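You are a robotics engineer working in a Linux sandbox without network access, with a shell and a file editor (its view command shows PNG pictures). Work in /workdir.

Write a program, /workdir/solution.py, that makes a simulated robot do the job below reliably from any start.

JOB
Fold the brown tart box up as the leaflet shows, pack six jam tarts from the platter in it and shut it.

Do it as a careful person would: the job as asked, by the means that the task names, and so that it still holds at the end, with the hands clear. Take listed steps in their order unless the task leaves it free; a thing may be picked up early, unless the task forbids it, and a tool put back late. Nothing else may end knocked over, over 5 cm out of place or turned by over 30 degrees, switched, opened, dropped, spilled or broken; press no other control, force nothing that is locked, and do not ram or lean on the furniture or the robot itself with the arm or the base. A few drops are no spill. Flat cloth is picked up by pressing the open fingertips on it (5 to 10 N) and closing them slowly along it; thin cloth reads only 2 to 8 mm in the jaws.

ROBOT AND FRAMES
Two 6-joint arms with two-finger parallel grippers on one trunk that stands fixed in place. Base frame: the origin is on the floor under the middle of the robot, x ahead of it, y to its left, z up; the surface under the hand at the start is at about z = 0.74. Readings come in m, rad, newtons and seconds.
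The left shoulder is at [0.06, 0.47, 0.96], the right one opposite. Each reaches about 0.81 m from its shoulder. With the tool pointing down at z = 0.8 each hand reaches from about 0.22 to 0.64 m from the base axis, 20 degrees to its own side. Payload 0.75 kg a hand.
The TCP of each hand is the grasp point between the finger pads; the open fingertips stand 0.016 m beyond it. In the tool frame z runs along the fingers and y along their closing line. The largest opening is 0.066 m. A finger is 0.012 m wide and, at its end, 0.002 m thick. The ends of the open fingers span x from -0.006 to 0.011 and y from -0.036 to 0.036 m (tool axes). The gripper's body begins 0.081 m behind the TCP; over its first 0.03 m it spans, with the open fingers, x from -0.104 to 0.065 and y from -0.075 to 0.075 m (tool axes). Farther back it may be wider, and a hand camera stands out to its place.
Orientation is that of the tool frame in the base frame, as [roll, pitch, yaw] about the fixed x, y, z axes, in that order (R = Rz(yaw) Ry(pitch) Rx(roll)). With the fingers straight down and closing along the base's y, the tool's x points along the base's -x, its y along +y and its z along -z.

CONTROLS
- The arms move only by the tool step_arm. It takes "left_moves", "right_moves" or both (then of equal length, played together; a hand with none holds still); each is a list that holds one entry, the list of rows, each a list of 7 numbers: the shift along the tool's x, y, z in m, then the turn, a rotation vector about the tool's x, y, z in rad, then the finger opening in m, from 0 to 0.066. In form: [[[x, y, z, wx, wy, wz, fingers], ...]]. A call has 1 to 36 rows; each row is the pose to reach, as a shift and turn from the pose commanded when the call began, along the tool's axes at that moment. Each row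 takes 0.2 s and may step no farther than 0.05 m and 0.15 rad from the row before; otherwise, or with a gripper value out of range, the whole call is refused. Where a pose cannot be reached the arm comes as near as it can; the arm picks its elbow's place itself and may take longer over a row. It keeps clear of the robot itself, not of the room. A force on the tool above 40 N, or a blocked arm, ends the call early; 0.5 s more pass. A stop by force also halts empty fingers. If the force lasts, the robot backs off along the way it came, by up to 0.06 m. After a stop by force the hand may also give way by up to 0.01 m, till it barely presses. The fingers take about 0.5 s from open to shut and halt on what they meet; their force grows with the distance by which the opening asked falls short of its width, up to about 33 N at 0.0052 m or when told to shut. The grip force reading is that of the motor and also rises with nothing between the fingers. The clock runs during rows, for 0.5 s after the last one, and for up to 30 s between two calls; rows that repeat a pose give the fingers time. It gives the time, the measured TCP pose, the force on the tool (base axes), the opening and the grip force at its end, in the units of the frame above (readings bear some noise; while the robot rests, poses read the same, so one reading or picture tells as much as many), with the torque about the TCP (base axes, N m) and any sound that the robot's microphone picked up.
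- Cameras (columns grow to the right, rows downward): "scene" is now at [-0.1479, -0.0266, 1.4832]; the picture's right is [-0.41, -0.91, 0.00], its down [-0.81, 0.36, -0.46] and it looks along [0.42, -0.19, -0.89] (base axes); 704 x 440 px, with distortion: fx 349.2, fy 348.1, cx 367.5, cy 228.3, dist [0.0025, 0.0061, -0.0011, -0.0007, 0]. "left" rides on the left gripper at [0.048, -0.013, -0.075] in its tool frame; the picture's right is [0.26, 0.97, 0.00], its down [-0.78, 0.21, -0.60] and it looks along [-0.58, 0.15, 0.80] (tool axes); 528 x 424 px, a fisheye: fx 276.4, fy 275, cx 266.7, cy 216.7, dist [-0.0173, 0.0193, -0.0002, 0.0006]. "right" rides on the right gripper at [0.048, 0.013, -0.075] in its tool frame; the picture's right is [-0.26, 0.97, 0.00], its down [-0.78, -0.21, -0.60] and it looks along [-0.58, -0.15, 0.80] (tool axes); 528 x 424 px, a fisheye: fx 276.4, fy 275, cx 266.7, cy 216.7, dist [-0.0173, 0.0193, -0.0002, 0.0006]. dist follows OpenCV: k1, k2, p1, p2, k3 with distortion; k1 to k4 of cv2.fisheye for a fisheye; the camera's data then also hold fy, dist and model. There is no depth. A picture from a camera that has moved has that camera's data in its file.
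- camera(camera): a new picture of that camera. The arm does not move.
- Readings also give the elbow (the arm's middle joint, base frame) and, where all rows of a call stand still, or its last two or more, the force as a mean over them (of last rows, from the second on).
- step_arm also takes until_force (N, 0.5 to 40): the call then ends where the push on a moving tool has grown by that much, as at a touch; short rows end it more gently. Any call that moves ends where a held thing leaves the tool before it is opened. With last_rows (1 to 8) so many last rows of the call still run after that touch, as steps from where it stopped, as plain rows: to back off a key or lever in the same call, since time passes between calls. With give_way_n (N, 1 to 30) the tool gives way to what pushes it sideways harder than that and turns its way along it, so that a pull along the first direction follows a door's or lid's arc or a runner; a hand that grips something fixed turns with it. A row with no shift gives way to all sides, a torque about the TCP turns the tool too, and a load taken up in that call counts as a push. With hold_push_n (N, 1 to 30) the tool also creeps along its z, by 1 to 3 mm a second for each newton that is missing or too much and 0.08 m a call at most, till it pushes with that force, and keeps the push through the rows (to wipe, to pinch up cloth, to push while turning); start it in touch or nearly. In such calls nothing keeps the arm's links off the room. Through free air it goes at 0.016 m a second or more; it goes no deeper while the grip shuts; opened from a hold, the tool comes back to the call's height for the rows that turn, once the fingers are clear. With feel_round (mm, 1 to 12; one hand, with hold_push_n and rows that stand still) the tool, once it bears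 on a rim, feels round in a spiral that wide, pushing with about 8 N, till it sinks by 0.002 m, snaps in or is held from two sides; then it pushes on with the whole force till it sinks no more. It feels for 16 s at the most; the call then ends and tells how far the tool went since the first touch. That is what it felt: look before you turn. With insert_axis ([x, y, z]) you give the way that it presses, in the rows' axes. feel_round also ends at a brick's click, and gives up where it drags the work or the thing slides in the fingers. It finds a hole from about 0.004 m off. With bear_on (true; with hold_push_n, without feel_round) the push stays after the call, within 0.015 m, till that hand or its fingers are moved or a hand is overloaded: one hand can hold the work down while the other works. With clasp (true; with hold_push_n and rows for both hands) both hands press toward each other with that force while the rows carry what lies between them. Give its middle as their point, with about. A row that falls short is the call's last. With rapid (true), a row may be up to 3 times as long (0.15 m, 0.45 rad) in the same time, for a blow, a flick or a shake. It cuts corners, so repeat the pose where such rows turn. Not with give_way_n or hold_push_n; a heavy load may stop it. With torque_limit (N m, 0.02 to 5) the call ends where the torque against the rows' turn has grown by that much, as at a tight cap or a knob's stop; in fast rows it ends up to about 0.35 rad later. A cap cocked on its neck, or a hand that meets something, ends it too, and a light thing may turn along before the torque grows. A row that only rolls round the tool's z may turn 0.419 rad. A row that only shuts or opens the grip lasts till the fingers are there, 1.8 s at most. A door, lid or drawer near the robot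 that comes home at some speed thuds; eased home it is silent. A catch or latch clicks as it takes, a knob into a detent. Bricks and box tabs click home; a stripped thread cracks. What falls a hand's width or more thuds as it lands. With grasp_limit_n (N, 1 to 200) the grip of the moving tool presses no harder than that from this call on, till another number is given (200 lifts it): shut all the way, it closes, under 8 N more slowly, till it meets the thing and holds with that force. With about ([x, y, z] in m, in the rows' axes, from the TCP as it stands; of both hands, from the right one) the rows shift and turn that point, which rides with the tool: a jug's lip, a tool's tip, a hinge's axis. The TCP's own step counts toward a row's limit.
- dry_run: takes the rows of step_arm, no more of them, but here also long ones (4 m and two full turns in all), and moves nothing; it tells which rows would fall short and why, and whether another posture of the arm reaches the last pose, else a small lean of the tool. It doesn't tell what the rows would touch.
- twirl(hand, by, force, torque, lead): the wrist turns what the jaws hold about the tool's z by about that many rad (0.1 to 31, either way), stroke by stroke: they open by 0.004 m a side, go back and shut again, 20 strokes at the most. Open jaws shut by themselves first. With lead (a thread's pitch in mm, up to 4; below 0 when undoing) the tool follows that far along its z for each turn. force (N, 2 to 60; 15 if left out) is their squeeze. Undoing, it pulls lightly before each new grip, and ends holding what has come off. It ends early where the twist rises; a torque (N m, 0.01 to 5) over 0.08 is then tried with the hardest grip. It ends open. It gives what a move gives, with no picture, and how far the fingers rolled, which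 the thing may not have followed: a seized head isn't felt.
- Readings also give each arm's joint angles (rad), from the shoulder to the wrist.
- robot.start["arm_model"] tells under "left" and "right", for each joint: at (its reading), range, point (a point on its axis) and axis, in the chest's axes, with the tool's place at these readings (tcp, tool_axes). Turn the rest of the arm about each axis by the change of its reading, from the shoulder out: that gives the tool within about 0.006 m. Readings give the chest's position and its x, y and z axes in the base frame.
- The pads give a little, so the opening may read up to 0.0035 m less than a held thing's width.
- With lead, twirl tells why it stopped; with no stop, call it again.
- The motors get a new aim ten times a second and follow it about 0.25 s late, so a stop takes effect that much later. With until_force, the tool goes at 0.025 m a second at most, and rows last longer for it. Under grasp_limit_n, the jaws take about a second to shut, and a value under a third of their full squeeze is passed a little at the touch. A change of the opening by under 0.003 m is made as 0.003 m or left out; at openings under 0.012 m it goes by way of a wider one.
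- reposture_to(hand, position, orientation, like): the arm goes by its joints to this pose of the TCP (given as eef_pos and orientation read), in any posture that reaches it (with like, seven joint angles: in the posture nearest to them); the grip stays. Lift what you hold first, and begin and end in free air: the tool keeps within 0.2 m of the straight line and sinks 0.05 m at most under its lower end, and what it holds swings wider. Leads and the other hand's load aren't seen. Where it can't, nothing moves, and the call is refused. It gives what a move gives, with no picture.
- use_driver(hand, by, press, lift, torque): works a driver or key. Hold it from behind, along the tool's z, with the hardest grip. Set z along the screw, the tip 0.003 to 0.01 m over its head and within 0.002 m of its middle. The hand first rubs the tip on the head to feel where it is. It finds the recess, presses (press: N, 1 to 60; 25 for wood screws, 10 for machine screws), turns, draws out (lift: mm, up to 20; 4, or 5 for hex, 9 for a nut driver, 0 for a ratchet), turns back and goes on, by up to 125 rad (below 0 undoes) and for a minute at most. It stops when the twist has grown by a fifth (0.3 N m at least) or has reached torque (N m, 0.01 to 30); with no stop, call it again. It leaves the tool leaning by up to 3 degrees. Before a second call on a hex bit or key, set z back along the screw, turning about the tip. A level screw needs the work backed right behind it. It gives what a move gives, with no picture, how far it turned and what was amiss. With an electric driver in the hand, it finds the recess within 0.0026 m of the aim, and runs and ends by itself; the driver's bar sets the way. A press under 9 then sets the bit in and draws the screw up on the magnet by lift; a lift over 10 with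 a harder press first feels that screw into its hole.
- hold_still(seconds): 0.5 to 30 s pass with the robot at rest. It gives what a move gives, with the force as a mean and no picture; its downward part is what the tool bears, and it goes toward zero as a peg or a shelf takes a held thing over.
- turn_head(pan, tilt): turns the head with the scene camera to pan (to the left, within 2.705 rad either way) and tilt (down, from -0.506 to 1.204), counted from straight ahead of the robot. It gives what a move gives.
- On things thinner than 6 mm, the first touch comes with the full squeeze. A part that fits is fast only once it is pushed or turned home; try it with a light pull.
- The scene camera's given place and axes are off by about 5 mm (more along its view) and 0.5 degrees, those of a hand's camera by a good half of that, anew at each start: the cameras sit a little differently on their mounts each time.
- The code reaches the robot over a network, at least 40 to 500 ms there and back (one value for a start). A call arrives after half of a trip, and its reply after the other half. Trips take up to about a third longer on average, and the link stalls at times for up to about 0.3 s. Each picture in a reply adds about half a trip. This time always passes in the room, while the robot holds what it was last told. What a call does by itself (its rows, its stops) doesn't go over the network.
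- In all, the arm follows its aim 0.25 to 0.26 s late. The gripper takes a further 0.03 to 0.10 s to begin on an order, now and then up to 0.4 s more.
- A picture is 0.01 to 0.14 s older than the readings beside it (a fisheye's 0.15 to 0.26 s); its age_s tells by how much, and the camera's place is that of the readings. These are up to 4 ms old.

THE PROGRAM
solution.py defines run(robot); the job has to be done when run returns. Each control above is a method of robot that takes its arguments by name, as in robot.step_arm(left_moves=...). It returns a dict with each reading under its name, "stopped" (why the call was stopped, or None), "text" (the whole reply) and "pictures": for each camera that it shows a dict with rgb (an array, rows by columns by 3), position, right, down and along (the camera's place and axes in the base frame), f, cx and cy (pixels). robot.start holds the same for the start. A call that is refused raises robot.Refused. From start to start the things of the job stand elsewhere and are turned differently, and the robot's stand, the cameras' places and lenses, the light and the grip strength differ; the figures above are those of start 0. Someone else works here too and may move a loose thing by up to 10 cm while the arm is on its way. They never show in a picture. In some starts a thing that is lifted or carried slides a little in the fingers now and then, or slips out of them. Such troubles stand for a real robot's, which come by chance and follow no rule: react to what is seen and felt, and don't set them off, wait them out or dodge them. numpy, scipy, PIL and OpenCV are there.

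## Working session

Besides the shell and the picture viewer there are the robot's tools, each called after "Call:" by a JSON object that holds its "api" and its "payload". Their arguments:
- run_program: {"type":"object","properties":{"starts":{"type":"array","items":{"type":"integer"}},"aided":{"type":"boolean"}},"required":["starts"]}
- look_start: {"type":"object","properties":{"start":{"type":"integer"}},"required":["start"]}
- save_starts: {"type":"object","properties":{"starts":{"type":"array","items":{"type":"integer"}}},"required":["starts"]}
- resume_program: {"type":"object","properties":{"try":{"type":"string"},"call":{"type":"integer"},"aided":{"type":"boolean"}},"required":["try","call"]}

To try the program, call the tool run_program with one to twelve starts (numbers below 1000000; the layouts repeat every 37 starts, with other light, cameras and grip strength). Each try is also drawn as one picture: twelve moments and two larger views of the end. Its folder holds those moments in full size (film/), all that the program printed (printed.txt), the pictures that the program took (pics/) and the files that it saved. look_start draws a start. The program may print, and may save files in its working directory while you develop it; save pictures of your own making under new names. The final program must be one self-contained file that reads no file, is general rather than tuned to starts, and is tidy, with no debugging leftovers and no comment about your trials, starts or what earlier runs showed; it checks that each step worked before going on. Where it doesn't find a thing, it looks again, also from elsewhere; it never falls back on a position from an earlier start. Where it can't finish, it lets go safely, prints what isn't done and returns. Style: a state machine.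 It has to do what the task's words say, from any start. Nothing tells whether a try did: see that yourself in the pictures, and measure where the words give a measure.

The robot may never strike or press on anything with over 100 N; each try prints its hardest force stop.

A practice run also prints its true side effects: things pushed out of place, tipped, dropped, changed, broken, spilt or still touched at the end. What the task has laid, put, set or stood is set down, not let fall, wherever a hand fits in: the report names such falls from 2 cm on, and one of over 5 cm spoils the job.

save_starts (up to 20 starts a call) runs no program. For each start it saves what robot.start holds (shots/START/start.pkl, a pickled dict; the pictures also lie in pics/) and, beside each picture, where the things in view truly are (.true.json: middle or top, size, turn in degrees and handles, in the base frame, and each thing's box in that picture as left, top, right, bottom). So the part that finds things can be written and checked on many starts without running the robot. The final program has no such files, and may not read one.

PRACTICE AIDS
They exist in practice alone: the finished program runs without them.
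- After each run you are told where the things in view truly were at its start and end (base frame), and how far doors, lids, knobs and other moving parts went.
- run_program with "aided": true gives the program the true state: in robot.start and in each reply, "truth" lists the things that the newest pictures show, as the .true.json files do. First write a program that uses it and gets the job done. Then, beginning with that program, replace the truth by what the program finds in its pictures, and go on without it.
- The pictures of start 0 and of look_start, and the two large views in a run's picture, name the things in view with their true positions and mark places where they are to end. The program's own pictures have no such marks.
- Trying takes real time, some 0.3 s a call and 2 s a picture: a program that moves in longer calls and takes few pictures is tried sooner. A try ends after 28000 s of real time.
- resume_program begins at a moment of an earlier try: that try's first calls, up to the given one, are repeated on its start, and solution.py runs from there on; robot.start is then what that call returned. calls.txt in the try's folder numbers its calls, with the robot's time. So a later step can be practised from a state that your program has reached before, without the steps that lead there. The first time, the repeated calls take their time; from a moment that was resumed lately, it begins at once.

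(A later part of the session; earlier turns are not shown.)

```bash
cd /workdir; cat src/l_front.py src/m_lid.py
```

```text
# ---------------------------------------------------------------- the double front wall

# The left hand rolls the curled flap up and over with one fingertip, pushes the near side wall in with the other,
# and then turns about the first until it stands astride the wall.  A row holds the front, top and inner folds,
# the fingertip's radius on the inner wall and its x, the hand's lean outward and sideways, its twist, the opening,
# the push on the inner wall and the push across the box.
ROLL = np.array([(15, 1, 57, 20, -66, 37, 10, 2, 66, 0, 0),
                 (19, 3, 75, 20, -66, 33, 16, 6, 66, 2, 0),
                 (32, 5, 84, 20, -66, 26, 26, 13, 66, 3.5, 0),
                 (60, 6, 87, 20, -65, 16, 34, 18, 66, 4, 0),
                 (61, 6, 87, 20, -62, 16, 36, 18, 42, 4, 1.2),
                 (90, 6, 88, 20, -62, 16, 34, 18, 42, 5, 1.2),
                 (90, 9, 105, 22, -62, 17, 28, 20, 41, 7, 1.2),
                 (90, 9, 107, 23, -62, 18, 24, 15, 62, 7, 0),
                 (90, 9, 107, 23, -62, 22, 18, -30, 66, 7, 0),
                 (90, 9, 107, 23, -62, 26, 14, -90, 66, 7, 0),
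                 (90, 9, 110, 23, -62, 27, 14, -90, 34, 7, 0)])
# Then it closes on the wall: the top and inner folds, the radius, the leans, the outer pad's gap and the push.
TUCK = np.array([(9, 110, 25, 27, 14, 4, 7), (15, 130, 26, 22, 15, 1, 8), (30, 135, 26, 13, 18, 0, 8),
                 (57, 123, 26, 5, 21, 1, 7), (57, 123, 22, 4, 21, 1, 10)])


def on_inner_wall(front, top, inner, radius):
    """The y and z of a point on the inner wall's outer face."""
    total = front + top + inner
    return ((FRONT_Y, 1.5) + 43 * heading(front) + 6.8 * heading(front + top) + radius * heading(total)
            + 1.5 * heading(total - 90))


def roll_hold(front, top, inner, radius, x, out, side, twist, width, push, across, lead=0):
    total = front + top + inner
    along, closing = -unit([-np.tan(side * DEG), np.tan(out * DEG), 1]), rot_z(twist * DEG) @ EX
    normal = np.r_[0, heading(total - 90)]
    tip = np.r_[x, on_inner_wall(front, top, inner, radius)]
    tip += (lead + 5 * abs(tool_axes(along, closing)[:, 0] @ normal)) * normal
    return Hold(tip, along, closing, width, 1, push=np.r_[across, push * heading(min(total + 78, 262))])


def tuck_hold(top, inner, radius, out, side, gap, push):
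    (y, z), (along, closing) = on_inner_wall(90, top, inner, radius), leaning(out, side)
    return Hold((-62, y, z), along, -closing, (FRONT_Y + 1.5 + gap - y) / cosd(out), 1, push=-push * EZ)


def astride(width, x=-50, z=9, gap=0, out=7, side=23, **options):
    """The left fingers astride the front wall, with the outer pad's end at a gap from it."""
    along, closing = leaning(out, side)
    return Hold((x, FRONT_Y + 1.5 + gap, z), along, -closing, width, -1, **options)


def ridge_hold(z, push=0):
    """Both right fingertips side by side on the front wall's top."""
    return Hold((48, FRONT_Y - 4.7, z), -unit([np.tan(6 * DEG), np.tan(2 * DEG), 1]), rot_z(122 * DEG) @ EY, 12,
                push=push)


def far_side_hold(angle, push=36):
    return side_hold(1, angle, -35, -18, 13, push=push)


def front_reaches():
    """The right hand on the far side wall, the left one on the front flap, the right one on the ridge."""
    side, first = far_side_hold(78).opened(26), roll_hold(*ROLL[0], lead=12)
    return [Reach("right", [side.drawn_back(70), side, far_side_hold(91)]),
            Reach("left", [first.drawn_back(55), first] + [roll_hold(*row) for row in ROLL[2:]]
                  + [tuck_hold(*TUCK[-1]), astride(38, gap=6), astride(30, gap=6).drawn_back(70)]),
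            Reach("right", [ridge_hold(100), ridge_hold(45)])]


def through(rows, hold, count=5):
    return [hold(*row) for a, b in zip(rows, rows[1:]) for row in [*blend(a, b, count), b]]


def roll_rows(angles):
    """The rows of the roll, begun from the folds as they stand."""
    rows = ROLL.copy()
    rows[0, :3] = [angles[fold] for fold in ("front", "top", "inner")]
    rows[1:, :3] = np.maximum(rows[1:, :3], rows[0, :3] + (2, 0, 8))
    for lean in (5, 6, 7):
        rows[:3, lean] = np.interp(rows[:3, :3].sum(1), ROLL[:4, :3].sum(1), ROLL[:4, lean])
    return rows


def roll_front_wall(scene):
    """Raises the front wall over the ears and folds its inner wall down; returns the left hand, which clamps both."""
    reaches = front_reaches()
    scene.park("left")
    right, side = Work(scene, reaches[0]), scene.angles["far side"] + 4
    right.approach(far_side_hold(side).opened(26).drawn_back(70))
    right.arrive(far_side_hold(side).opened(26))
    right.take_card(far_side_hold(side))
    right.do([far_side_hold(side)] * 2, rest=2)

    left = Work(scene, reaches[1])
    left.approach(roll_hold(*roll_rows(scene.angles)[0], lead=12).drawn_back(55))
    rows = roll_rows(scene.angles)
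    left.arrive(roll_hold(*rows[0], lead=12))
    for fold, angle in (("front", 50), ("top", 15), ("inner", 75)):
        scene.estimate.expect(fold, angle, 15)
    left.do(through(rows[:4], roll_hold, 4))
    right.frame = left.frame
    right.do([far_side_hold(a) for a in steps(side, 91, 5)])
    left.do(through(rows[3:7], roll_hold, 4))
    left.do(through(rows[6:], roll_hold))
    left.do(through(TUCK[:4], tuck_hold), 12)
    last = tuck_hold(*TUCK[-1])
    left.do([last.but(grip=19)] * 2 + [last.but(grip=0)] * 5)
    for _ in range(5):
        if left.width > 10.5:
            left.do([last.but(grip=0)] * 5)
    if not 7 < left.width < 17:
        raise Trouble("the inner wall didn't fold down against the front wall")
    right.do([far_side_hold(90)], rest=0)
    right.let_go(26)
    for fold, angle, spread in (("front", 90, 1), ("top", 55, 3), ("inner", 123, 3), ("far side", 88, 2),
                                ("near side", 87, 2), ("far front ear", 90, 1), ("near front ear", 90, 1)):
        scene.estimate.expect(fold, angle, spread)
    return left


class RidgePress:
    """The right hand pressing on the front wall's narrow top, steered so that it stays there."""

    def __init__(self, scene):
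        self.work, self.offset = Work(scene, front_reaches()[2]), np.zeros(3)
        self.work.approach(ridge_hold(100), look=False)

    def land(self):
        self.work.look(5 * MM)
        self.work.arrive(ridge_hold(57))
        self.offset[:] = 0
        self.press(12, 22, 30)

    def press(self, *pushes):
        for push in pushes:
            hold = ridge_hold(47.5, push)
            self.work.do([hold.moved(self.offset)] * 2)
            tip = self.work.fingertip()
            if tip[2] < 42:
                self.work.do([hold.but(push=0).moved(-8 * EY), ridge_hold(100)], rest=2)
                raise Slip("the right hand slid off the front wall")
            self.offset[:2] = np.clip(self.offset[:2] - 0.8 * (tip - hold.middle)[:2], -5, 5)

    def lift(self):
        self.work.do([ridge_hold(47.5, 16).moved(self.offset), ridge_hold(52), ridge_hold(100)], rest=2)


def latch_front_wall(scene, left):
    """Works the tabs down into their slots; True once they have clicked home.

    While the right hand presses, each squeeze of the left brings the tabs over the slots and each easing lets
    them sink."""
    ridge, firm = RidgePress(scene), astride(9.8, out=3, grip=0)
    scene.rig.heard = ""
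    for landing in range(3):
        try:
            ridge.land()
            left.frame = scene.frame
            if landing == 0:
                width = left.width + 6
                left.do([astride(width, -62, 24, out=4, side=21)] * 3)
                left.do([astride(width, -56, 16, 1, 3, push=-5 * EZ), astride(width, gap=1, out=3, push=-5 * EZ)], rest=2)
            for pushes in ((37, 44), (44,), (48,), (52,), (52,)):
                if "click" not in scene.rig.heard:
                    left.do([firm] * 6)
                    ridge.press(*pushes)
                    left.do([astride(12, out=3)] * 4)
            if "click" in scene.rig.heard:
                left.do([astride(30, gap=8)] * 3)
                ridge.press(48, 54)
                ridge.lift()
                left.do([astride(30, gap=8).drawn_back(70)], rest=2)
                return True
            left.do([firm] * 6)
            ridge.lift()
        except Slip:
            left.do([left.last.but(grip=0)] * 4)
    return False
# ---------------------------------------------------------------- the lid's wings and flap

RAISED = {"back": 25, "lid": -2}        # about how the lid stands once its crease is broken


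def brace_reach(lean=26):
    """The left fingertips, wide apart, on the front wall's top."""
    hold = Hold((-20, 100.5 - 5.15 * cosd(lean), 46 + 5.15 * sind(lean)), (0, -sind(lean), -cosd(lean)), EX, 64, push=PIN)
    return Reach("left", [hold.drawn_back(70), hold], ways=(-1,))


def held_fold(panel, point, along, angles, stages):
    """Holds that grip a panel as it stands and carry it through stages of the folds."""
    holds = [on_panel(panel, angles, point, along)]
    for stage in stages:
        total = sum(abs(stage[fold] - angles.get(fold, 0)) for fold in stage)
        for t in [*steps(0, 1, 6 / max(total, 6)), 1]:
            part = {fold: (1 - t) * angles.get(fold, 0) + t * stage[fold] for fold in stage}
            holds.append(on_panel(panel, {**angles, **part}, point, along))
        angles = {**angles, **stage}
    return holds


def wing_twist(s):
    """Folding a wing in the air, from its end, far enough for it to be hemmed."""
    wing = SIDES[s] + " wing"
    return lambda angles: held_fold(wing, (s * (WING_X + 26), -310, 0), (-sind(10), cosd(10), 0), angles,
                                    [{"back": 45, wing: 10}, {wing: 114}, {wing: 57, "back": angles["back"]}])


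def flap_fold(angles):
    """Folding the flap only so far that it will still press on the front wall and keep the lid shut."""
    return held_fold("flap", (20, -355, 0), EY, angles,
                     [{"flap": 40}, {"back": 10, "flap": 75}, {"flap": 102}, {"flap": 56, "back": 14}])


def lid_lift(angles):
    """Raising the lid by its far wing, so that it stands off the table."""
    return held_fold("far wing", (WING_X + 20, -255, 0), (-cosd(50), sind(50), 0), angles, [{"back": 88}, {"back": 24}])


def held_reach(holds):
    first = holds[0].opened(28)
    return Reach("right", [first.drawn_back(50), first] + holds[4::5])


def fold_by_grip(scene, holds_for, results):
    """Grips a panel of the lid, carries it through its holds and lets go; `results` are the folds to expect."""
    work = Work(scene, held_reach(holds_for(scene.angles)))
    work.approach(holds_for(scene.angles)[0].opened(28).drawn_back(50))
    holds = holds_for(scene.angles)
    work.arrive(holds[0].opened(28))
    work.take_card(holds[0])
    for fold, (angle, spread) in results.items():
        scene.estimate.expect(fold, angle, spread)
    work.carry(holds[1:])
    work.let_go(28, 55)
    scene.look("right", 3 * MM)


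def hem_hold(s, angle, push=PIN, z=3.5, extra=0):
    """One fingertip pins the lid, the other presses the wing over."""
    skew = -20 * (s > 0)
    tip, edge = (radius * heading(angle) + 1.5 * heading(angle - 90) + (40, -1.5) for radius in (25, 35.5))
    lean = min(np.arctan2(tip[1], tip[0]) / DEG, np.interp(angle, (70, 120), (4, 36)))
    width = (edge if angle < 90 + lean else tip) @ heading(lean)
    hold = Seam(s * WING_X, -255, s * EX).hold(-40, z + 5 * abs(sind(skew)), lean, min(66, width + extra), push=push)
    return hold.swung(hold.middle, hold.axes[:, 1], skew)


def hem_reach(s):
    return Reach("right", [hem_hold(s, 57, 0, 110, 9), hem_hold(s, 57, extra=9), hem_hold(s, 120), hem_hold(s, 174)])


def hem_wing(scene, s, most):
    """Presses a wing nearly flat onto the lid, so that it stays square and finds its way into the tray."""
    wing = SIDES[s] + " wing"
    work = Work(scene, hem_reach(s))
    work.approach(hem_hold(s, scene.angles[wing], 0, 110, 9))
    angle = min(scene.angles[wing], 85)
    work.do([hem_hold(s, angle, 0, 8, 9)], step=0.012)
    scene.estimate.expect("back", 1, 4)
    scene.estimate.expect("lid", 0, 2)
    work.do([hem_hold(s, angle, 0, 4, 9)] + [hem_hold(s, angle, extra=9)] * 2
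            + [hem_hold(s, a) for a in steps(angle, most, 4)], rest=2)
    scene.estimate.expect(wing, 90, 9)
    work.do([hem_hold(s, a) for a in steps(most, 85, 7)]
            + [hem_hold(s, 85, push, z, 9) for push, z in ((PIN / 2, 3.5), (0, 6), (0, 100))], rest=2)
    scene.look("right", 3 * MM)


def lid_reaches(frame):
    return ([brace_reach(), held_reach(flap_fold(RAISED)), held_reach(lid_lift({"far wing": 92}))]
            + [reach for s in SIDES for reach in (held_reach(wing_twist(s)(RAISED)), hem_reach(s))])


# ---------------------------------------------------------------- shutting the lid
# `swing` is the lid's whole turn from flat: 90 when upright and 180 when shut.

CLEAR_OF_FLAP = 40      # how far the left hand leans out for the flap to pass it


def lid_frame(swing, bent=0):
    """The lid's hinge, the way along the lid and its outer face's normal; the back wall rises first."""
    back = min(swing - bent, 90)
    return (np.array([0, BACK_Y - 43.4 * cosd(back), 1.5 + 43.4 * sind(back)]),
            np.array([0, -cosd(swing), sind(swing)]), np.array([0, -sind(swing), -cosd(swing)]))


def behind_lid(swing, gap=0, bent=0):
    """The right fingertips pushing the lid from behind; its own hinge may be bent already."""
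    (hinge, along, normal), dip = lid_frame(swing, bent), np.interp(swing, (20, 180), (38, 85))
    radius, x = np.interp(swing, (110, 150), (168, 130)), np.interp(swing, (90, 150), (0, 40))
    fingers = unit([-np.tan(10 * DEG), cosd(dip), -sind(dip)])
    gap += (1.5 + (193.5 - radius) * np.tan(np.clip(dip + 22 - swing, 0, 50) * DEG)
            + 5 * abs(tool_axes(fingers, EX)[:, 0] @ normal))
    return Hold(hinge + radius * along + x * EX + gap * normal, fingers, EX, 24)


def over_flap(swing, radius, gap=0, push=0, width=40):
    """One left fingertip on the lid, the other in front of the flap at a radius from the lid's hinge."""
    (hinge, along, normal), (fingers, closing) = lid_frame(swing), leaning(20, 12)
    tip = hinge + (radius - width * closing @ along) * along + (2.5 + gap) * normal - 35 * EX
    return Hold(tip, fingers, closing, width, -1, push=push)


def backstop(gap):
    return Hold((-30, BACK_Y - 6.2 - gap, 32), (0, sind(25), -cosd(25)), EX, 60)


def shut_reaches(first=12, bent=0):
    """The right hand behind the lid, the left one over the flap, the right one behind the back wall."""
    behind = [behind_lid(a, 0, bent) for a in np.linspace(first, 158, 5)]
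    return [Reach("right", [behind[0].drawn_back(50)] + behind),
            Reach("left", [over_flap(158, 224, 8).moved((0, 15, 25)), over_flap(165, 222), over_flap(172, 178),
                           over_flap(180, 214)]),
            Reach("right", [backstop(15).drawn_back(60), backstop(0)])]


def swing_lid_over(scene):
    """The right hand swings the lid over, the left one takes it, the right one backs the box; returns both."""
    estimate, bent = scene.estimate, max(0, scene.angles["lid"])
    first = max(12, scene.angles["back"] + bent - 8)
    reaches = shut_reaches(first, bent)
    right = Work(scene, reaches[0])
    right.approach(reaches[0].holds[0])
    right.arrive(reaches[0].holds[1])
    estimate.expect("back", 90, 1.5 + bent / 10)
    estimate.expect("lid", 68, 5)
    estimate.expect("flap", scene.angles["flap"], 6)
    right.do([behind_lid(a, 0, bent) for a in steps(first, 146, 5)])
    scene.let_box_go()
    right.do([behind_lid(a) for a in steps(146, 158, 4)])
    left = Work(scene, reaches[1])
    left.approach(reaches[1].holds[0])
    if scene.angles["back"] + scene.angles["lid"] < 148:
        raise Trouble("the lid didn't come over")
    left.arrive(over_flap(158, 224, 8))
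    left.do([over_flap(a, 222) for a in (158, 162, 165)])
    right.do([behind_lid(158, 15), behind_lid(158).moved((0, -40, 50))])
    estimate.expect("lid", 76, 3)
    right = Work(scene, reaches[2])
    right.approach(reaches[2].holds[0], look=False)
    right.arrive(backstop(8))
    right.do([backstop(0)])
    return left, right


def tuck_flap(left):
    """Bends the flap in and lowers it behind the front wall; True once it is in."""
    offset = np.zeros(3)
    for radius in (188, 185, 182, 179):
        for r in (radius + 12, radius + 3, radius, radius)[2 * (radius < 188):]:
            hold = over_flap(165, r)
            left.do([hold.moved(offset)], step=0.005)
            offset += 0.9 * (hold.middle - left.fingertip()) * (1, 1, 0)
        left.do([over_flap(a, radius).moved(offset) for a in steps(165, 172.5, 1.1)])
        if left.fingertip()[2] < left.last.middle[2] + 6:
            return True
        left.do([over_flap(165, radius).moved(offset)], step=0.01)
    return False


def press_lid_home(left, swing=172.5):
    left.do([over_flap(swing, 214)], step=0.008)
    left.do([over_flap(a, 214) for a in steps(swing, 180, 2)] + [over_flap(180, 214, push=20)] * 2, rest=2)
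    left.do([over_flap(180, 214, 3), over_flap(180, 214, 3).moved((0, 30, 80))], rest=2)


def on_lid(z, push=0):
    """The left fingertips on the lid's front end."""
    return Hold((-35, 70, z), (sind(12), -sind(20), -cosd(20)), EX, 50, push=push)


def lid_press_reach():
    return Reach("left", [on_lid(150).moved(50 * EY), on_lid(85), on_lid(44)])


def press_lid_again(work):
    work.do([on_lid(85), on_lid(46)] + [on_lid(44, 20)] * 2 + [on_lid(48), on_lid(110)], rest=2, step=0.012)
```

```bash
cd /workdir; cat src/n_tarts.py src/o_machine.py src/d_things.py
```

```text
# ---------------------------------------------------------------- the tarts
# Spots are where a tart's foot stands, in the base frame.

BOX_SPOTS = [(x, y) for y in (-55, -1, 53) for x in (37, -37)]
GENTLE = 4          # the squeeze for a tart
CARRY_HEIGHT = 54


def box_spot(scene, x, y):
    origin, axes = scene.frame
    return origin + axes @ (x, y, 3) * MM


def packed(scene, spot):
    """Whether a tart stands in the box, clear of where the wings and the flap come down."""
    x, y, _ = scene.in_box_frame(spot)
    return abs(x) < 60 and -69 < y < 63


def find_all_tarts(scene):
    """With the hands out of the way, looks for tarts on the platter, in the box and on the bench."""
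    scene.park(*HANDS)
    scene.look()
    found = []
    for gaze in GAZES:
        if gaze is not GAZES[0]:
            scene.rig.turn_head(gaze)
        picture = scene.rig.picture("scene")
        scene.see_things(picture)
        for spot in find_tarts(picture, (0.15, -0.7), (0.8, 0.6), TABLE_Z + PLATTER_HEIGHT):
            in_box = abs(scene.in_box_frame(spot)[:2]).max() < 90
            height = 3 * MM if in_box else PLATTER_HEIGHT * (scene.platter.distance(spot) < 0.002)
            spot = picture.eye + (spot + TART_HEIGHT * EZ - picture.eye) * (
                (TABLE_Z + height + TART_HEIGHT - picture.eye[2]) / (spot[2] + TART_HEIGHT - picture.eye[2]))
            if scene.leaflet is None or scene.leaflet.distance(spot) > 0.01:
                if all(np.linalg.norm((spot - other)[:2]) > 0.035 for other in found):
                    found.append(spot - TART_HEIGHT * EZ)
        if len(found) >= 6:
            break
    if gaze is not GAZES[0]:
        scene.rig.turn_head(GAZES[0])
    scene.tarts = found[:6]


def tart_hold(spot, bearing, lean, width, grip=None, lift=0):
    """The fingers about a tart, leaning toward a bearing."""
    out = rot_z(bearing) @ EX
    along = -(cosd(lean) * EZ + sind(lean) * out)
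    return Hold((spot - BASE[0]) / MM + (12.5 + lift) * EZ + 7.5 * along, along, cross(EZ, out), width, grip=grip)


class Move:
    """How one hand carries a tart from one spot to another."""

    def __init__(self, hand, start, end, bearings, lean):
        self.hand, self.start, self.end, self.bearings, self.lean = hand, start, end, bearings, lean

    def at_start(self, width, grip=None, lift=0):
        return tart_hold(self.start, self.bearings[0], self.lean, width, grip, lift)

    def at_end(self, width, grip=None, lift=0):
        return tart_hold(self.end, self.bearings[1], self.lean, width, grip, lift)

    def aloft(self):
        return [at(50, 0, CARRY_HEIGHT - (spot[2] - TABLE_Z) / MM)
                for at, spot in ((self.at_start, self.start), (self.at_end, self.end))]

    def reach(self):
        return Reach(self.hand, [self.at_start(66, lift=70), self.at_start(66), *self.aloft(), self.at_end(58, lift=1),
                                 self.at_end(58, lift=70)])

    def blocks(self, scene):
        others = [Tart(spot) for spot in scene.tarts if np.linalg.norm(spot - self.start) > 0.03]
        return [SHOULDER_PLATE] + [scene.leaflet] * bool(scene.leaflet) + box_blocks(scene.estimate.poses())[1:] + others


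def plan_move(scene, hand, start, end, steepest):
    """The most upright way for a hand to carry a tart between two spots; None if there is none."""
    square = scene.estimate.place[2] + SIDE[hand] * np.pi / 2
    toward = [np.arctan2(*(shoulder(hand) - spot)[1::-1]) for spot in (start, end)]
    for lean in [lean for lean in (0, 10, 17, 24, 31, 37) if lean <= steepest]:
        options = []
        for bearings in itertools.product(*((square, (square + way) / 2, way) for way in toward)):
            move = Move(hand, start, end, bearings, lean)
            best = move.reach().posture(BASE, move.blocks(scene), spare=0.003, gap=0.001)
            options += [(best[0], move)] if best else []
        if options:
            return max(options, key=lambda option: option[0])[1]
    return None


def next_move(scene):
    """Fills the spots that the left hand can't reach first, handing tarts on by way of spots that both reach."""
    def vacant(spot, room=0.047):
        return all(np.linalg.norm((spot - tart)[:2]) > room for tart in scene.tarts)

    def from_left(spot):
        return np.linalg.norm(spot - shoulder("left"))

    free = sorted(filter(vacant, (box_spot(scene, *spot) for spot in BOX_SPOTS)), key=from_left, reverse=True)
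    if not free:
        raise Trouble("there is no room for another tart in the box")
    loose = sorted((spot for spot in scene.tarts if not packed(scene, spot)), key=from_left, reverse=True)
    waiting = [spot for spot in scene.tarts if packed(scene, spot) and from_left(spot) < from_left(free[0]) - 0.02]
    on_platter = [scene.platter.centre + scene.platter.axes @ (x, y, PLATTER_HEIGHT)
                  for x in (-0.05, 0, 0.05) for y in np.linspace(-0.1, 0.1, 5)]
    relays = free[:0:-1][:2] + sorted((spot for spot in on_platter if vacant(spot, 0.07)),
                                      key=lambda spot: np.linalg.norm(spot - shoulder("right")))[:2]
    for steepest in (24, 31, 37):
        for hand, starts in (("left", loose), ("right", loose + waiting)):
            for start in starts:
                move = plan_move(scene, hand, start, free[0], steepest)
                if move:
                    return move
        for relay in relays:
            if plan_move(scene, "right", relay, free[0], steepest):
                for start in loose:
                    move = plan_move(scene, "left", start, relay, steepest)
                    if move:
                        return move
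    raise Trouble("no hand can bring a tart to its place")


def spot_tart(scene, hand, spot):
    """Where the hand's camera shows the tart that should stand at a spot."""
    found = find_tarts(scene.rig.picture(hand), spot[:2] - 0.07, spot[:2] + 0.07, spot[2])
    found = [tart for tart in found if np.linalg.norm(tart - spot) < 0.028]
    if not found:
        raise Trouble("a tart isn't where it should be")
    return found[0]


def move_tart(scene, move):
    hand, other = move.hand, scene.rig.arms[OTHER[move.hand]]
    if not move.reach().posture(BASE, [SHOULDER_PLATE], scene.other_arm(hand), gap=0.04):
        scene.park(other.hand)
    work = Work(scene, move.reach(), BASE, move.blocks(scene))
    work.approach(move.at_start(66, lift=70), look=False)
    scene.tarts = [spot for spot in scene.tarts if spot is not move.start]
    move.start = spot_tart(scene, hand, move.start)
    work.arrive(move.at_start(66, lift=28))
    work.do([move.at_start(66)])
    work.do([move.at_start(50, 0)] * 6, GENTLE)
    if not 36 < work.width < 52:
        raise Trouble("a tart slipped from the fingers")
    work.carry(move.aloft() + [move.at_end(50, 0, 25)], GENTLE, step=0.03)
    miss = (work.fingertip() - work.last.middle) * (1, 1, 0)
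    work.carry([move.at_end(50, 0, lift).moved(-miss) for lift in (20, 8, 0.5)], GENTLE)
    if work.width < 30:
        raise Trouble("a tart slipped from the fingers")
    work.do([move.at_end(58, lift=0.5).moved(-miss)] * 3 + [move.at_end(58, lift=70)], rest=2)
    scene.tarts.append(spot_tart(scene, hand, move.end))


def pack_reaches(frame):
    corner = Hold((-37, 53, 8), (0, -sind(24), -cosd(24)), EX, 58)
    return [Reach("left", [corner.moved(70 * EZ), corner]), brace_reach(CLEAR_OF_FLAP)] + shut_reaches()


def lid_stands_open(scene):
    """Whether the scene camera sees tarts in the box."""
    middle = scene.frame[0][:2]
    spots = find_tarts(scene.rig.picture("scene"), middle - 0.12, middle + 0.12, TABLE_Z + 3 * MM)
    return sum(abs(scene.in_box_frame(spot)[:2]).max() < 95 for spot in spots) > 1
# ---------------------------------------------------------------- the job, as a state machine
# Each state looks at how far the job has got, does one piece of work and names the state that comes next.

ONE_SIDE = {s: Stage(lambda frame, s=s: side_reaches(s)) for s in SIDES}
OTHER_SIDE = {s: Stage(lambda frame, s=s: ear_reaches(frame) + side_reaches(s), (0.425, -0.21, -6), 0.06) for s in SIDES}
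EARS = Stage(ear_reaches, (0.425, -0.21, -6), 0.08)
CREASES = Stage(lambda frame: [front_crease_reach(), curl_reach()], (0.44, -0.295, -4), 0.025)
FRONT = Stage(lambda frame: front_reaches() + [back_crease_reach()], (0.41, -0.19, -10), 0.012)
LID = Stage(lid_reaches, (0.405, -0.155, 0), 0.025)
PACK = Stage(pack_reaches, (0.385, -0.14, -3), 0.035)


def survey(scene):
    """Finds the flat blank, the platter and the leaflet."""
    for hand in HANDS:
        scene.rig.reposture(hand, PARK[hand])
    blank = (0, None, None)
    for gaze in GAZES:
        scene.rig.turn_head(gaze)
        picture = scene.rig.picture("scene")
        scene.see_things(picture)
        blank = max(blank, find_blank(picture), key=lambda found: found[0])
        if blank[0] > 0.55 and scene.platter:
            scene.rig.turn_head(GAZES[0])
            scene.estimate.put_box((*blank[1], blank[2]), 12 * MM)
            scene.look()
            return learn_right_arm
    raise Trouble("the blank or the platter can't be found")


def first_side(scene):
    """The side wall that has been begun, or else the one for which the blank has to be moved least."""
    def way(s):
        place = ONE_SIDE[s].choose(scene, ONE_SIDE[s].reaches)
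        return 1.0 if place is None else apart(place, scene.estimate.place)

    begun = [s for s in SIDES if scene.stage is ONE_SIDE[s] or scene.angles[SIDES[s] + " side"] > 9]
    return begun[0] if begun else min((-1, 1), key=way)


def learn_right_arm(scene):
    """Looks at the blank with the right hand's camera: from wherever it reaches, then from close by."""
    way = scene.in_box_frame(shoulder("right")) * (1, 1, 0)
    views = [((0, -60, 0) + unit(way) * max(np.linalg.norm(way) - 440, back) + height * EZ, (0, -60, 0), turn)
             for back, height, turn in ((20, 290, 0), (90, 220, 40), (130, 250, -30))]
    used = calibrate(scene, "right", views)
    if used:
        ONE_SIDE[first_side(scene)].make_room(scene)
    if used + calibrate(scene, "right", VIEWS["right"]) < 4:
        raise Trouble("the right hand's camera doesn't show the blank")
    return raise_sides


def raise_sides(scene):
    low = [s for s in SIDES if scene.angles[SIDES[s] + " side"] < 66]
    if not low:
        return fold_ears
    s = low[0] if len(low) == 1 else first_side(scene)
    stage = (OTHER_SIDE if len(low) == 1 else ONE_SIDE)[s]
    side, ear = scene.angles[SIDES[s] + " side"], scene.angles[ear_name(s, -1)]
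    if side < 29:
        kind = "wall" if side >= 9 else "lever" if ear >= 11 else "ear"
        stage.make_room(scene, lambda frame: [pinch_reach(s, kind)])
        pinch_up(scene, s, kind)
    else:
        stage.make_room(scene, lambda frame: [crease_reach(s)])
        crease_side(scene, s)
    return raise_sides


def fold_ears(scene):
    for s, end in ((-1, -1), (-1, 1), (1, 1), (1, -1)):
        if scene.angles[ear_name(s, end)] < 54:
            EARS.make_room(scene, lambda frame: [sweep_reach(s, end)])
            sweep_ear(scene, s, end)
            return fold_ears
    return learn_left_arm


def learn_left_arm(scene):
    scene.park("right")
    scene.see_things(scene.rig.picture("scene"))
    EARS.make_room(scene, lambda frame: [pin_reach(frame)])
    scene.park("right")
    if calibrate(scene, "left", VIEWS["left"]) < 2:
        raise Trouble("the left hand's camera doesn't show the box")
    return square_back_ears


def square_back_ears(scene):
    for s in SIDES:
        ear = scene.angles[ear_name(s, -1)]
        if ear < 84:
            EARS.make_room(scene, lambda frame: [squeeze_reach(s), pin_reach(frame)])
            hold_box_down(scene, pin_reach(scene.frame))
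            squeeze_ear(scene, s, 165 if ear < 76 else 170)
            return square_back_ears
    scene.park("left")
    return break_creases


def break_creases(scene):
    angles = scene.angles
    if angles["inner"] < 40 and angles["front"] < 13:
        CREASES.make_room(scene, lambda frame: [front_crease_reach(angles["near side"])])
        break_front_crease(scene)
    elif angles["inner"] < 40:
        CREASES.make_room(scene, lambda frame: [curl_reach()])
        curl_inner_wall(scene)
    elif angles["back"] < 15:
        FRONT.make_room(scene, lambda frame: [back_crease_reach()])
        break_back_crease(scene)
    else:
        return close_front
    return break_creases


def close_front(scene):
    FRONT.make_room(scene, lambda frame: front_reaches())
    scene.clamp = roll_front_wall(scene)
    return latch_front


def latch_front(scene):
    if not latch_front_wall(scene, scene.clamp):
        raise Trouble("the front wall's tabs didn't click home")
    for fold, angle, spread in (("front", 89, 12), ("top", 85, 2), ("inner", 94, 2), ("far side", 89, 5),
                                ("near side", 89, 5)):
        scene.estimate.expect(fold, angle, spread)
    scene.look("right", 4 * MM)
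    if scene.angles["front"] < 80:
        raise Trouble("the front wall sprang open again")
    for fold in ("front", "far side", "near side", "far front ear", "near front ear"):
        scene.estimate.expect(fold, 89.2, 0.5)
    return fold_lid


def fold_lid(scene):
    angles = scene.angles
    raised = angles["back"] + angles["lid"] > 12
    flat = [s for s in SIDES if angles[SIDES[s] + " wing"] < 42]
    slanted = [s for s in SIDES if angles[SIDES[s] + " wing"] < 86]
    if not slanted and angles["flap"] > 40 and raised:
        return pack_tarts
    LID.make_room(scene)
    hold_box_down(scene, brace_reach())
    loose_flap = {"flap": (-12, 8)} if angles["flap"] < 20 else {}
    if flat and raised:
        fold_by_grip(scene, wing_twist(flat[0]), {SIDES[flat[0]] + " wing": (56, 12), "back": (angles["back"], 4),
                                                  "lid": (-3, 3), **loose_flap})
    elif angles["flap"] <= 40 and raised:
        fold_by_grip(scene, flap_fold, {"flap": (51, 10), "back": (16, 6), "lid": (-2, 3)})
    elif slanted and not flat and angles["flap"] > 40:
        s = slanted[0]
        hem_wing(scene, s, (171 if s > 0 else 175) + 4 * (angles[SIDES[s] + " wing"] > 75))
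    else:
        fold_by_grip(scene, lid_lift, {"back": (21, 7), "lid": (-2, 3), "far wing": (angles["far wing"], 3)})
    return fold_lid


def count_tarts(scene):
    find_all_tarts(scene)
    if len(scene.tarts) < 6:
        raise Trouble("not all six tarts can be found")
    return shut_lid if all(packed(scene, spot) for spot in scene.tarts) else place_tart


def pack_tarts(scene):
    scene.let_box_go()
    PACK.make_room(scene, lambda frame: shut_reaches())
    return count_tarts


def place_tart(scene):
    if all(packed(scene, spot) for spot in scene.tarts):
        return count_tarts
    move_tart(scene, next_move(scene))
    return place_tart


def shut_lid(scene):
    PACK.make_room(scene, lambda frame: shut_reaches() + [brace_reach(CLEAR_OF_FLAP)])
    hold_box_down(scene, brace_reach(CLEAR_OF_FLAP))
    left, right = swing_lid_over(scene)
    if not tuck_flap(left):
        raise Trouble("the flap doesn't go in")
    press_lid_home(left)
    right.do([backstop(15), backstop(15).drawn_back(100)], rest=2)
    return check_lid


def check_lid(scene):
    """With the hands clear, sees whether the lid stays shut; if not, which step has to be done again."""
    scene.park(*HANDS)
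    if lid_stands_open(scene):
        if scene.angles["lid"] > 10:
            for fold, angle, spread in (("back", 49, 8), ("lid", 49, 8), ("flap", 40, 18)):
                scene.estimate.expect(fold, angle, spread)
        scene.look(spread=10 * MM)
        square = all(scene.angles[SIDES[s] + " wing"] > 86 for s in SIDES)
        return count_tarts if square and scene.angles["flap"] > 35 else fold_lid
    for fold, angle, spread in (("back", 88, 2), ("lid", 87, 6), ("flap", 90, 3)):
        scene.estimate.expect(fold, angle, spread)
    scene.look(spread=8 * MM)
    work = Work(scene, lid_press_reach())
    work.approach(work.last)
    if scene.angles["back"] + scene.angles["lid"] > 174:
        scene.park("left")
        return None
    press_lid_again(work)
    return check_lid


# For each state: what isn't done if it fails, how often it may run, and the state to go on with after trouble.
STATES_OF_JOB = {
    survey: ("the things are not found", 2, survey),
    learn_right_arm: ("the box is not folded", 3, learn_right_arm),
    raise_sides: ("the side walls are not up", 26, raise_sides),
    fold_ears: ("the ears are not folded in", 14, fold_ears),
    learn_left_arm: ("the box is only partly folded", 3, learn_left_arm),
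    square_back_ears: ("the back ears are not square", 10, square_back_ears),
    break_creases: ("the front wall is not up", 14, break_creases),
    close_front: ("the front wall is not latched", 3, close_front),
    latch_front: ("the front wall is not latched", 3, close_front),
    fold_lid: ("the lid's wings and flap are not folded", 18, fold_lid),
    pack_tarts: ("the tarts are not packed", 3, pack_tarts),
    count_tarts: ("the tarts are not all packed", 12, count_tarts),
    place_tart: ("the tarts are not all packed", 34, count_tarts),
    shut_lid: ("the lid is not shut", 4, check_lid),
    check_lid: ("the lid may not be quite shut", 7, check_lid),
}


class Job:
    def __init__(self, robot):
        self.scene, self.state = Scene(robot), survey
        self.runs = dict.fromkeys(STATES_OF_JOB, 0)

    def step(self):
        """Runs the present state; after trouble the hands let go and the box is looked at afresh."""
        undone, most, fallback = STATES_OF_JOB[self.state]
        self.runs[self.state] += 1
        if self.runs[self.state] > most:
            print(f"Giving up: {undone}, and nothing after that is done.")
            self.state = None
            return self.attempt(self.scene.withdraw, lambda: self.scene.park(*HANDS))
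        try:
            self.state = self.state(self.scene)
        except (Trouble, self.scene.rig.robot.Refused) as trouble:
            print(f"Trying again, as {trouble}.")
            self.state = fallback
            self.attempt(self.scene.withdraw)
            if fallback is not survey:
                self.scene.estimate.doubt_folds()
                self.attempt(lambda: self.scene.look(spread=10 * MM))

    def attempt(self, *actions):
        for action in actions:
            try:
                action()
            except (Trouble, self.scene.rig.robot.Refused) as trouble:
                print(f"Going on, though {trouble}.")


def run(robot):
    job = Job(robot)
    while job.state:
        job.step()
# ---------------------------------------------------------------- finding things

BENCH = ((-0.05, -1.0), (1.0, 0.75))
PLATTER_HALF = np.array([0.085, 0.135])
PLATTER_HEIGHT, TART_HEIGHT, TART_RADIUS = 0.010, 0.021, 0.025
LEAFLET_SIZE, LEAFLET_LEAN = (0.42, 0.297), 18 * DEG


def bench_palette(picture):
    """The table's and the card's chroma, from a view of the whole bench."""
    colours = picture.colours_at(Plan((0.2, -0.65), (0.65, 0.4), 0.006, TABLE_Z).points)
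    table = np.median(colours[colours[:, 0] < np.percentile(colours[:, 0], 25) + 0.08], axis=0)
    warmer = colours[(colours[:, 0] > table[0] + 0.15) & (colours[:, 1] < table[1] - 0.02)]
    return table, np.median(warmer, axis=0) if len(warmer) > 50 else table + [0.28, -0.09]


def find_blank(picture):
    """How well the flat blank is seen, its place and its turn."""
    plan = Plan(*BENCH, 0.004, TABLE_Z)
    evidence = plan.view(picture, (picture.card - picture.table) * picture.clear)
    return plan.match(evidence, [panel.outline for panel in PANELS.values()], np.arange(-180, 180, 3) * DEG)


def find_platter(picture):
    """How well the platter is seen, its place and its turn."""
    plan = Plan(*BENCH, 0.004, TABLE_Z + PLATTER_HEIGHT)
    wood = ramp(picture.warm, 0.5, 0.9) * np.maximum(1 - picture.card, ramp(picture.shade, -0.25, -0.5))
    evidence = plan.view(picture, (wood - picture.table) * picture.clear)
    return plan.match(evidence, [PLATTER_HALF * [[1, 1], [1, -1], [-1, -1], [-1, 1]]], np.arange(-90, 90, 3) * DEG)


def find_tarts(picture, low, high, base):
    """Places of the tarts that stand at a height within a region, the plainest first: jam in a ring of crust."""
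    plan = Plan(low, high, 0.001 if picture.fisheye else 0.002, base + TART_HEIGHT)
    clear = plan.view(picture, picture.clear)
    blue = np.clip(plan.view(picture, picture.blue), -0.7, 0.8)
    ticks = np.arange(-int(TART_RADIUS / plan.step), int(TART_RADIUS / plan.step) + 1) * plan.step
    radius, bearing = np.hypot(ticks, ticks[:, None]), np.arctan2(ticks, ticks[:, None])
    jam, crust = (radius > 0.010) & (radius < 0.017), (radius > 0.0195) & (radius < 0.024)

    def mean(layer, part):
        return cv2.filter2D(layer, -1, (part / part.sum()).astype(np.float32), borderType=cv2.BORDER_CONSTANT)

    sectors = [abs(wrap(bearing - k * np.pi / 4)) < np.pi / 6 for k in range(8)]
    contrast = np.sort([(mean(blue, jam & part) - mean(blue, crust & part)) * (mean(clear, (jam | crust) & part) > 0.9)
                        for part in sectors], axis=0)
    score = contrast[1:6].mean(0) * (mean(plan.view(picture, picture.warm), jam | crust) > 0.9)
    found = []
    while score.max() > 0.22 and len(found) < 12:
        spot = plan.points[np.unravel_index(score.argmax(), score.shape)]
        apart = np.linalg.norm(plan.points - spot, axis=-1)
        weight = np.maximum(score - 0.6 * score.max(), 0) * (apart < 0.008)
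        found.append((score.max(), np.r_[np.average(plan.points[..., :2], (0, 1), weight), base]))
        score[apart < 0.036] = 0
    return [spot for strength, spot in found if strength > 0.35 * found[0][0]]


def leaflet_axes(yaw):
    """Toward its back, along its foot and up its face."""
    return rot_z(yaw) @ rot_y(LEAFLET_LEAN)


def find_leaflet(picture):
    """How well the leaflet is seen, the middle of its foot and its turn."""
    paper = ramp(picture.blue, 0.1, 0.25) * ramp(picture.warm, 1.1, 0.85) * ramp(picture.shade, -0.6, -0.4)
    paper = morph(morph(paper, cv2.MORPH_OPEN, 3), cv2.MORPH_CLOSE, 13)
    evidence = ((2 * paper - 1) * picture.clear).astype(np.float32)
    (width, height), t = LEAFLET_SIZE, np.linspace(0.05, 0.95, 10)

    def frame(inset):
        left, right, bottom, top = inset - width / 2, width / 2 - inset, inset, height - inset
        return np.array([(0, left + (right - left) * s, z) for s in t for z in (bottom, top)]
                        + [(0, y, bottom + (top - bottom) * s) for s in t for y in (left, right)])

    best = (0, np.array([0.62, -0.2]), 0)
    for reach, turn, count, inset in ((0.5, 45, 41, 0.025), (0.04, 8, 11, 0.014), (0.012, 3, 9, 0.008)):
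        ticks = np.linspace(-reach, reach, count)
        feet = np.array([(*best[1] + (dx, dy), TABLE_Z) for dx in ticks[abs(ticks) < 0.3] for dy in ticks])
        options = []
        for yaw in best[2] + np.linspace(-turn, turn, min(count, 19)) * DEG:
            inner, outer = (read_map(evidence, picture.project(feet[:, None] + frame(d) @ leaflet_axes(yaw).T)).mean(1)
                            for d in (inset, -inset))
            k = (inner - outer).argmax()
            options.append(((inner[k] - outer[k]) / 2, feet[k, :2], yaw))
        best = max(options, key=lambda option: option[0])
    return best
```

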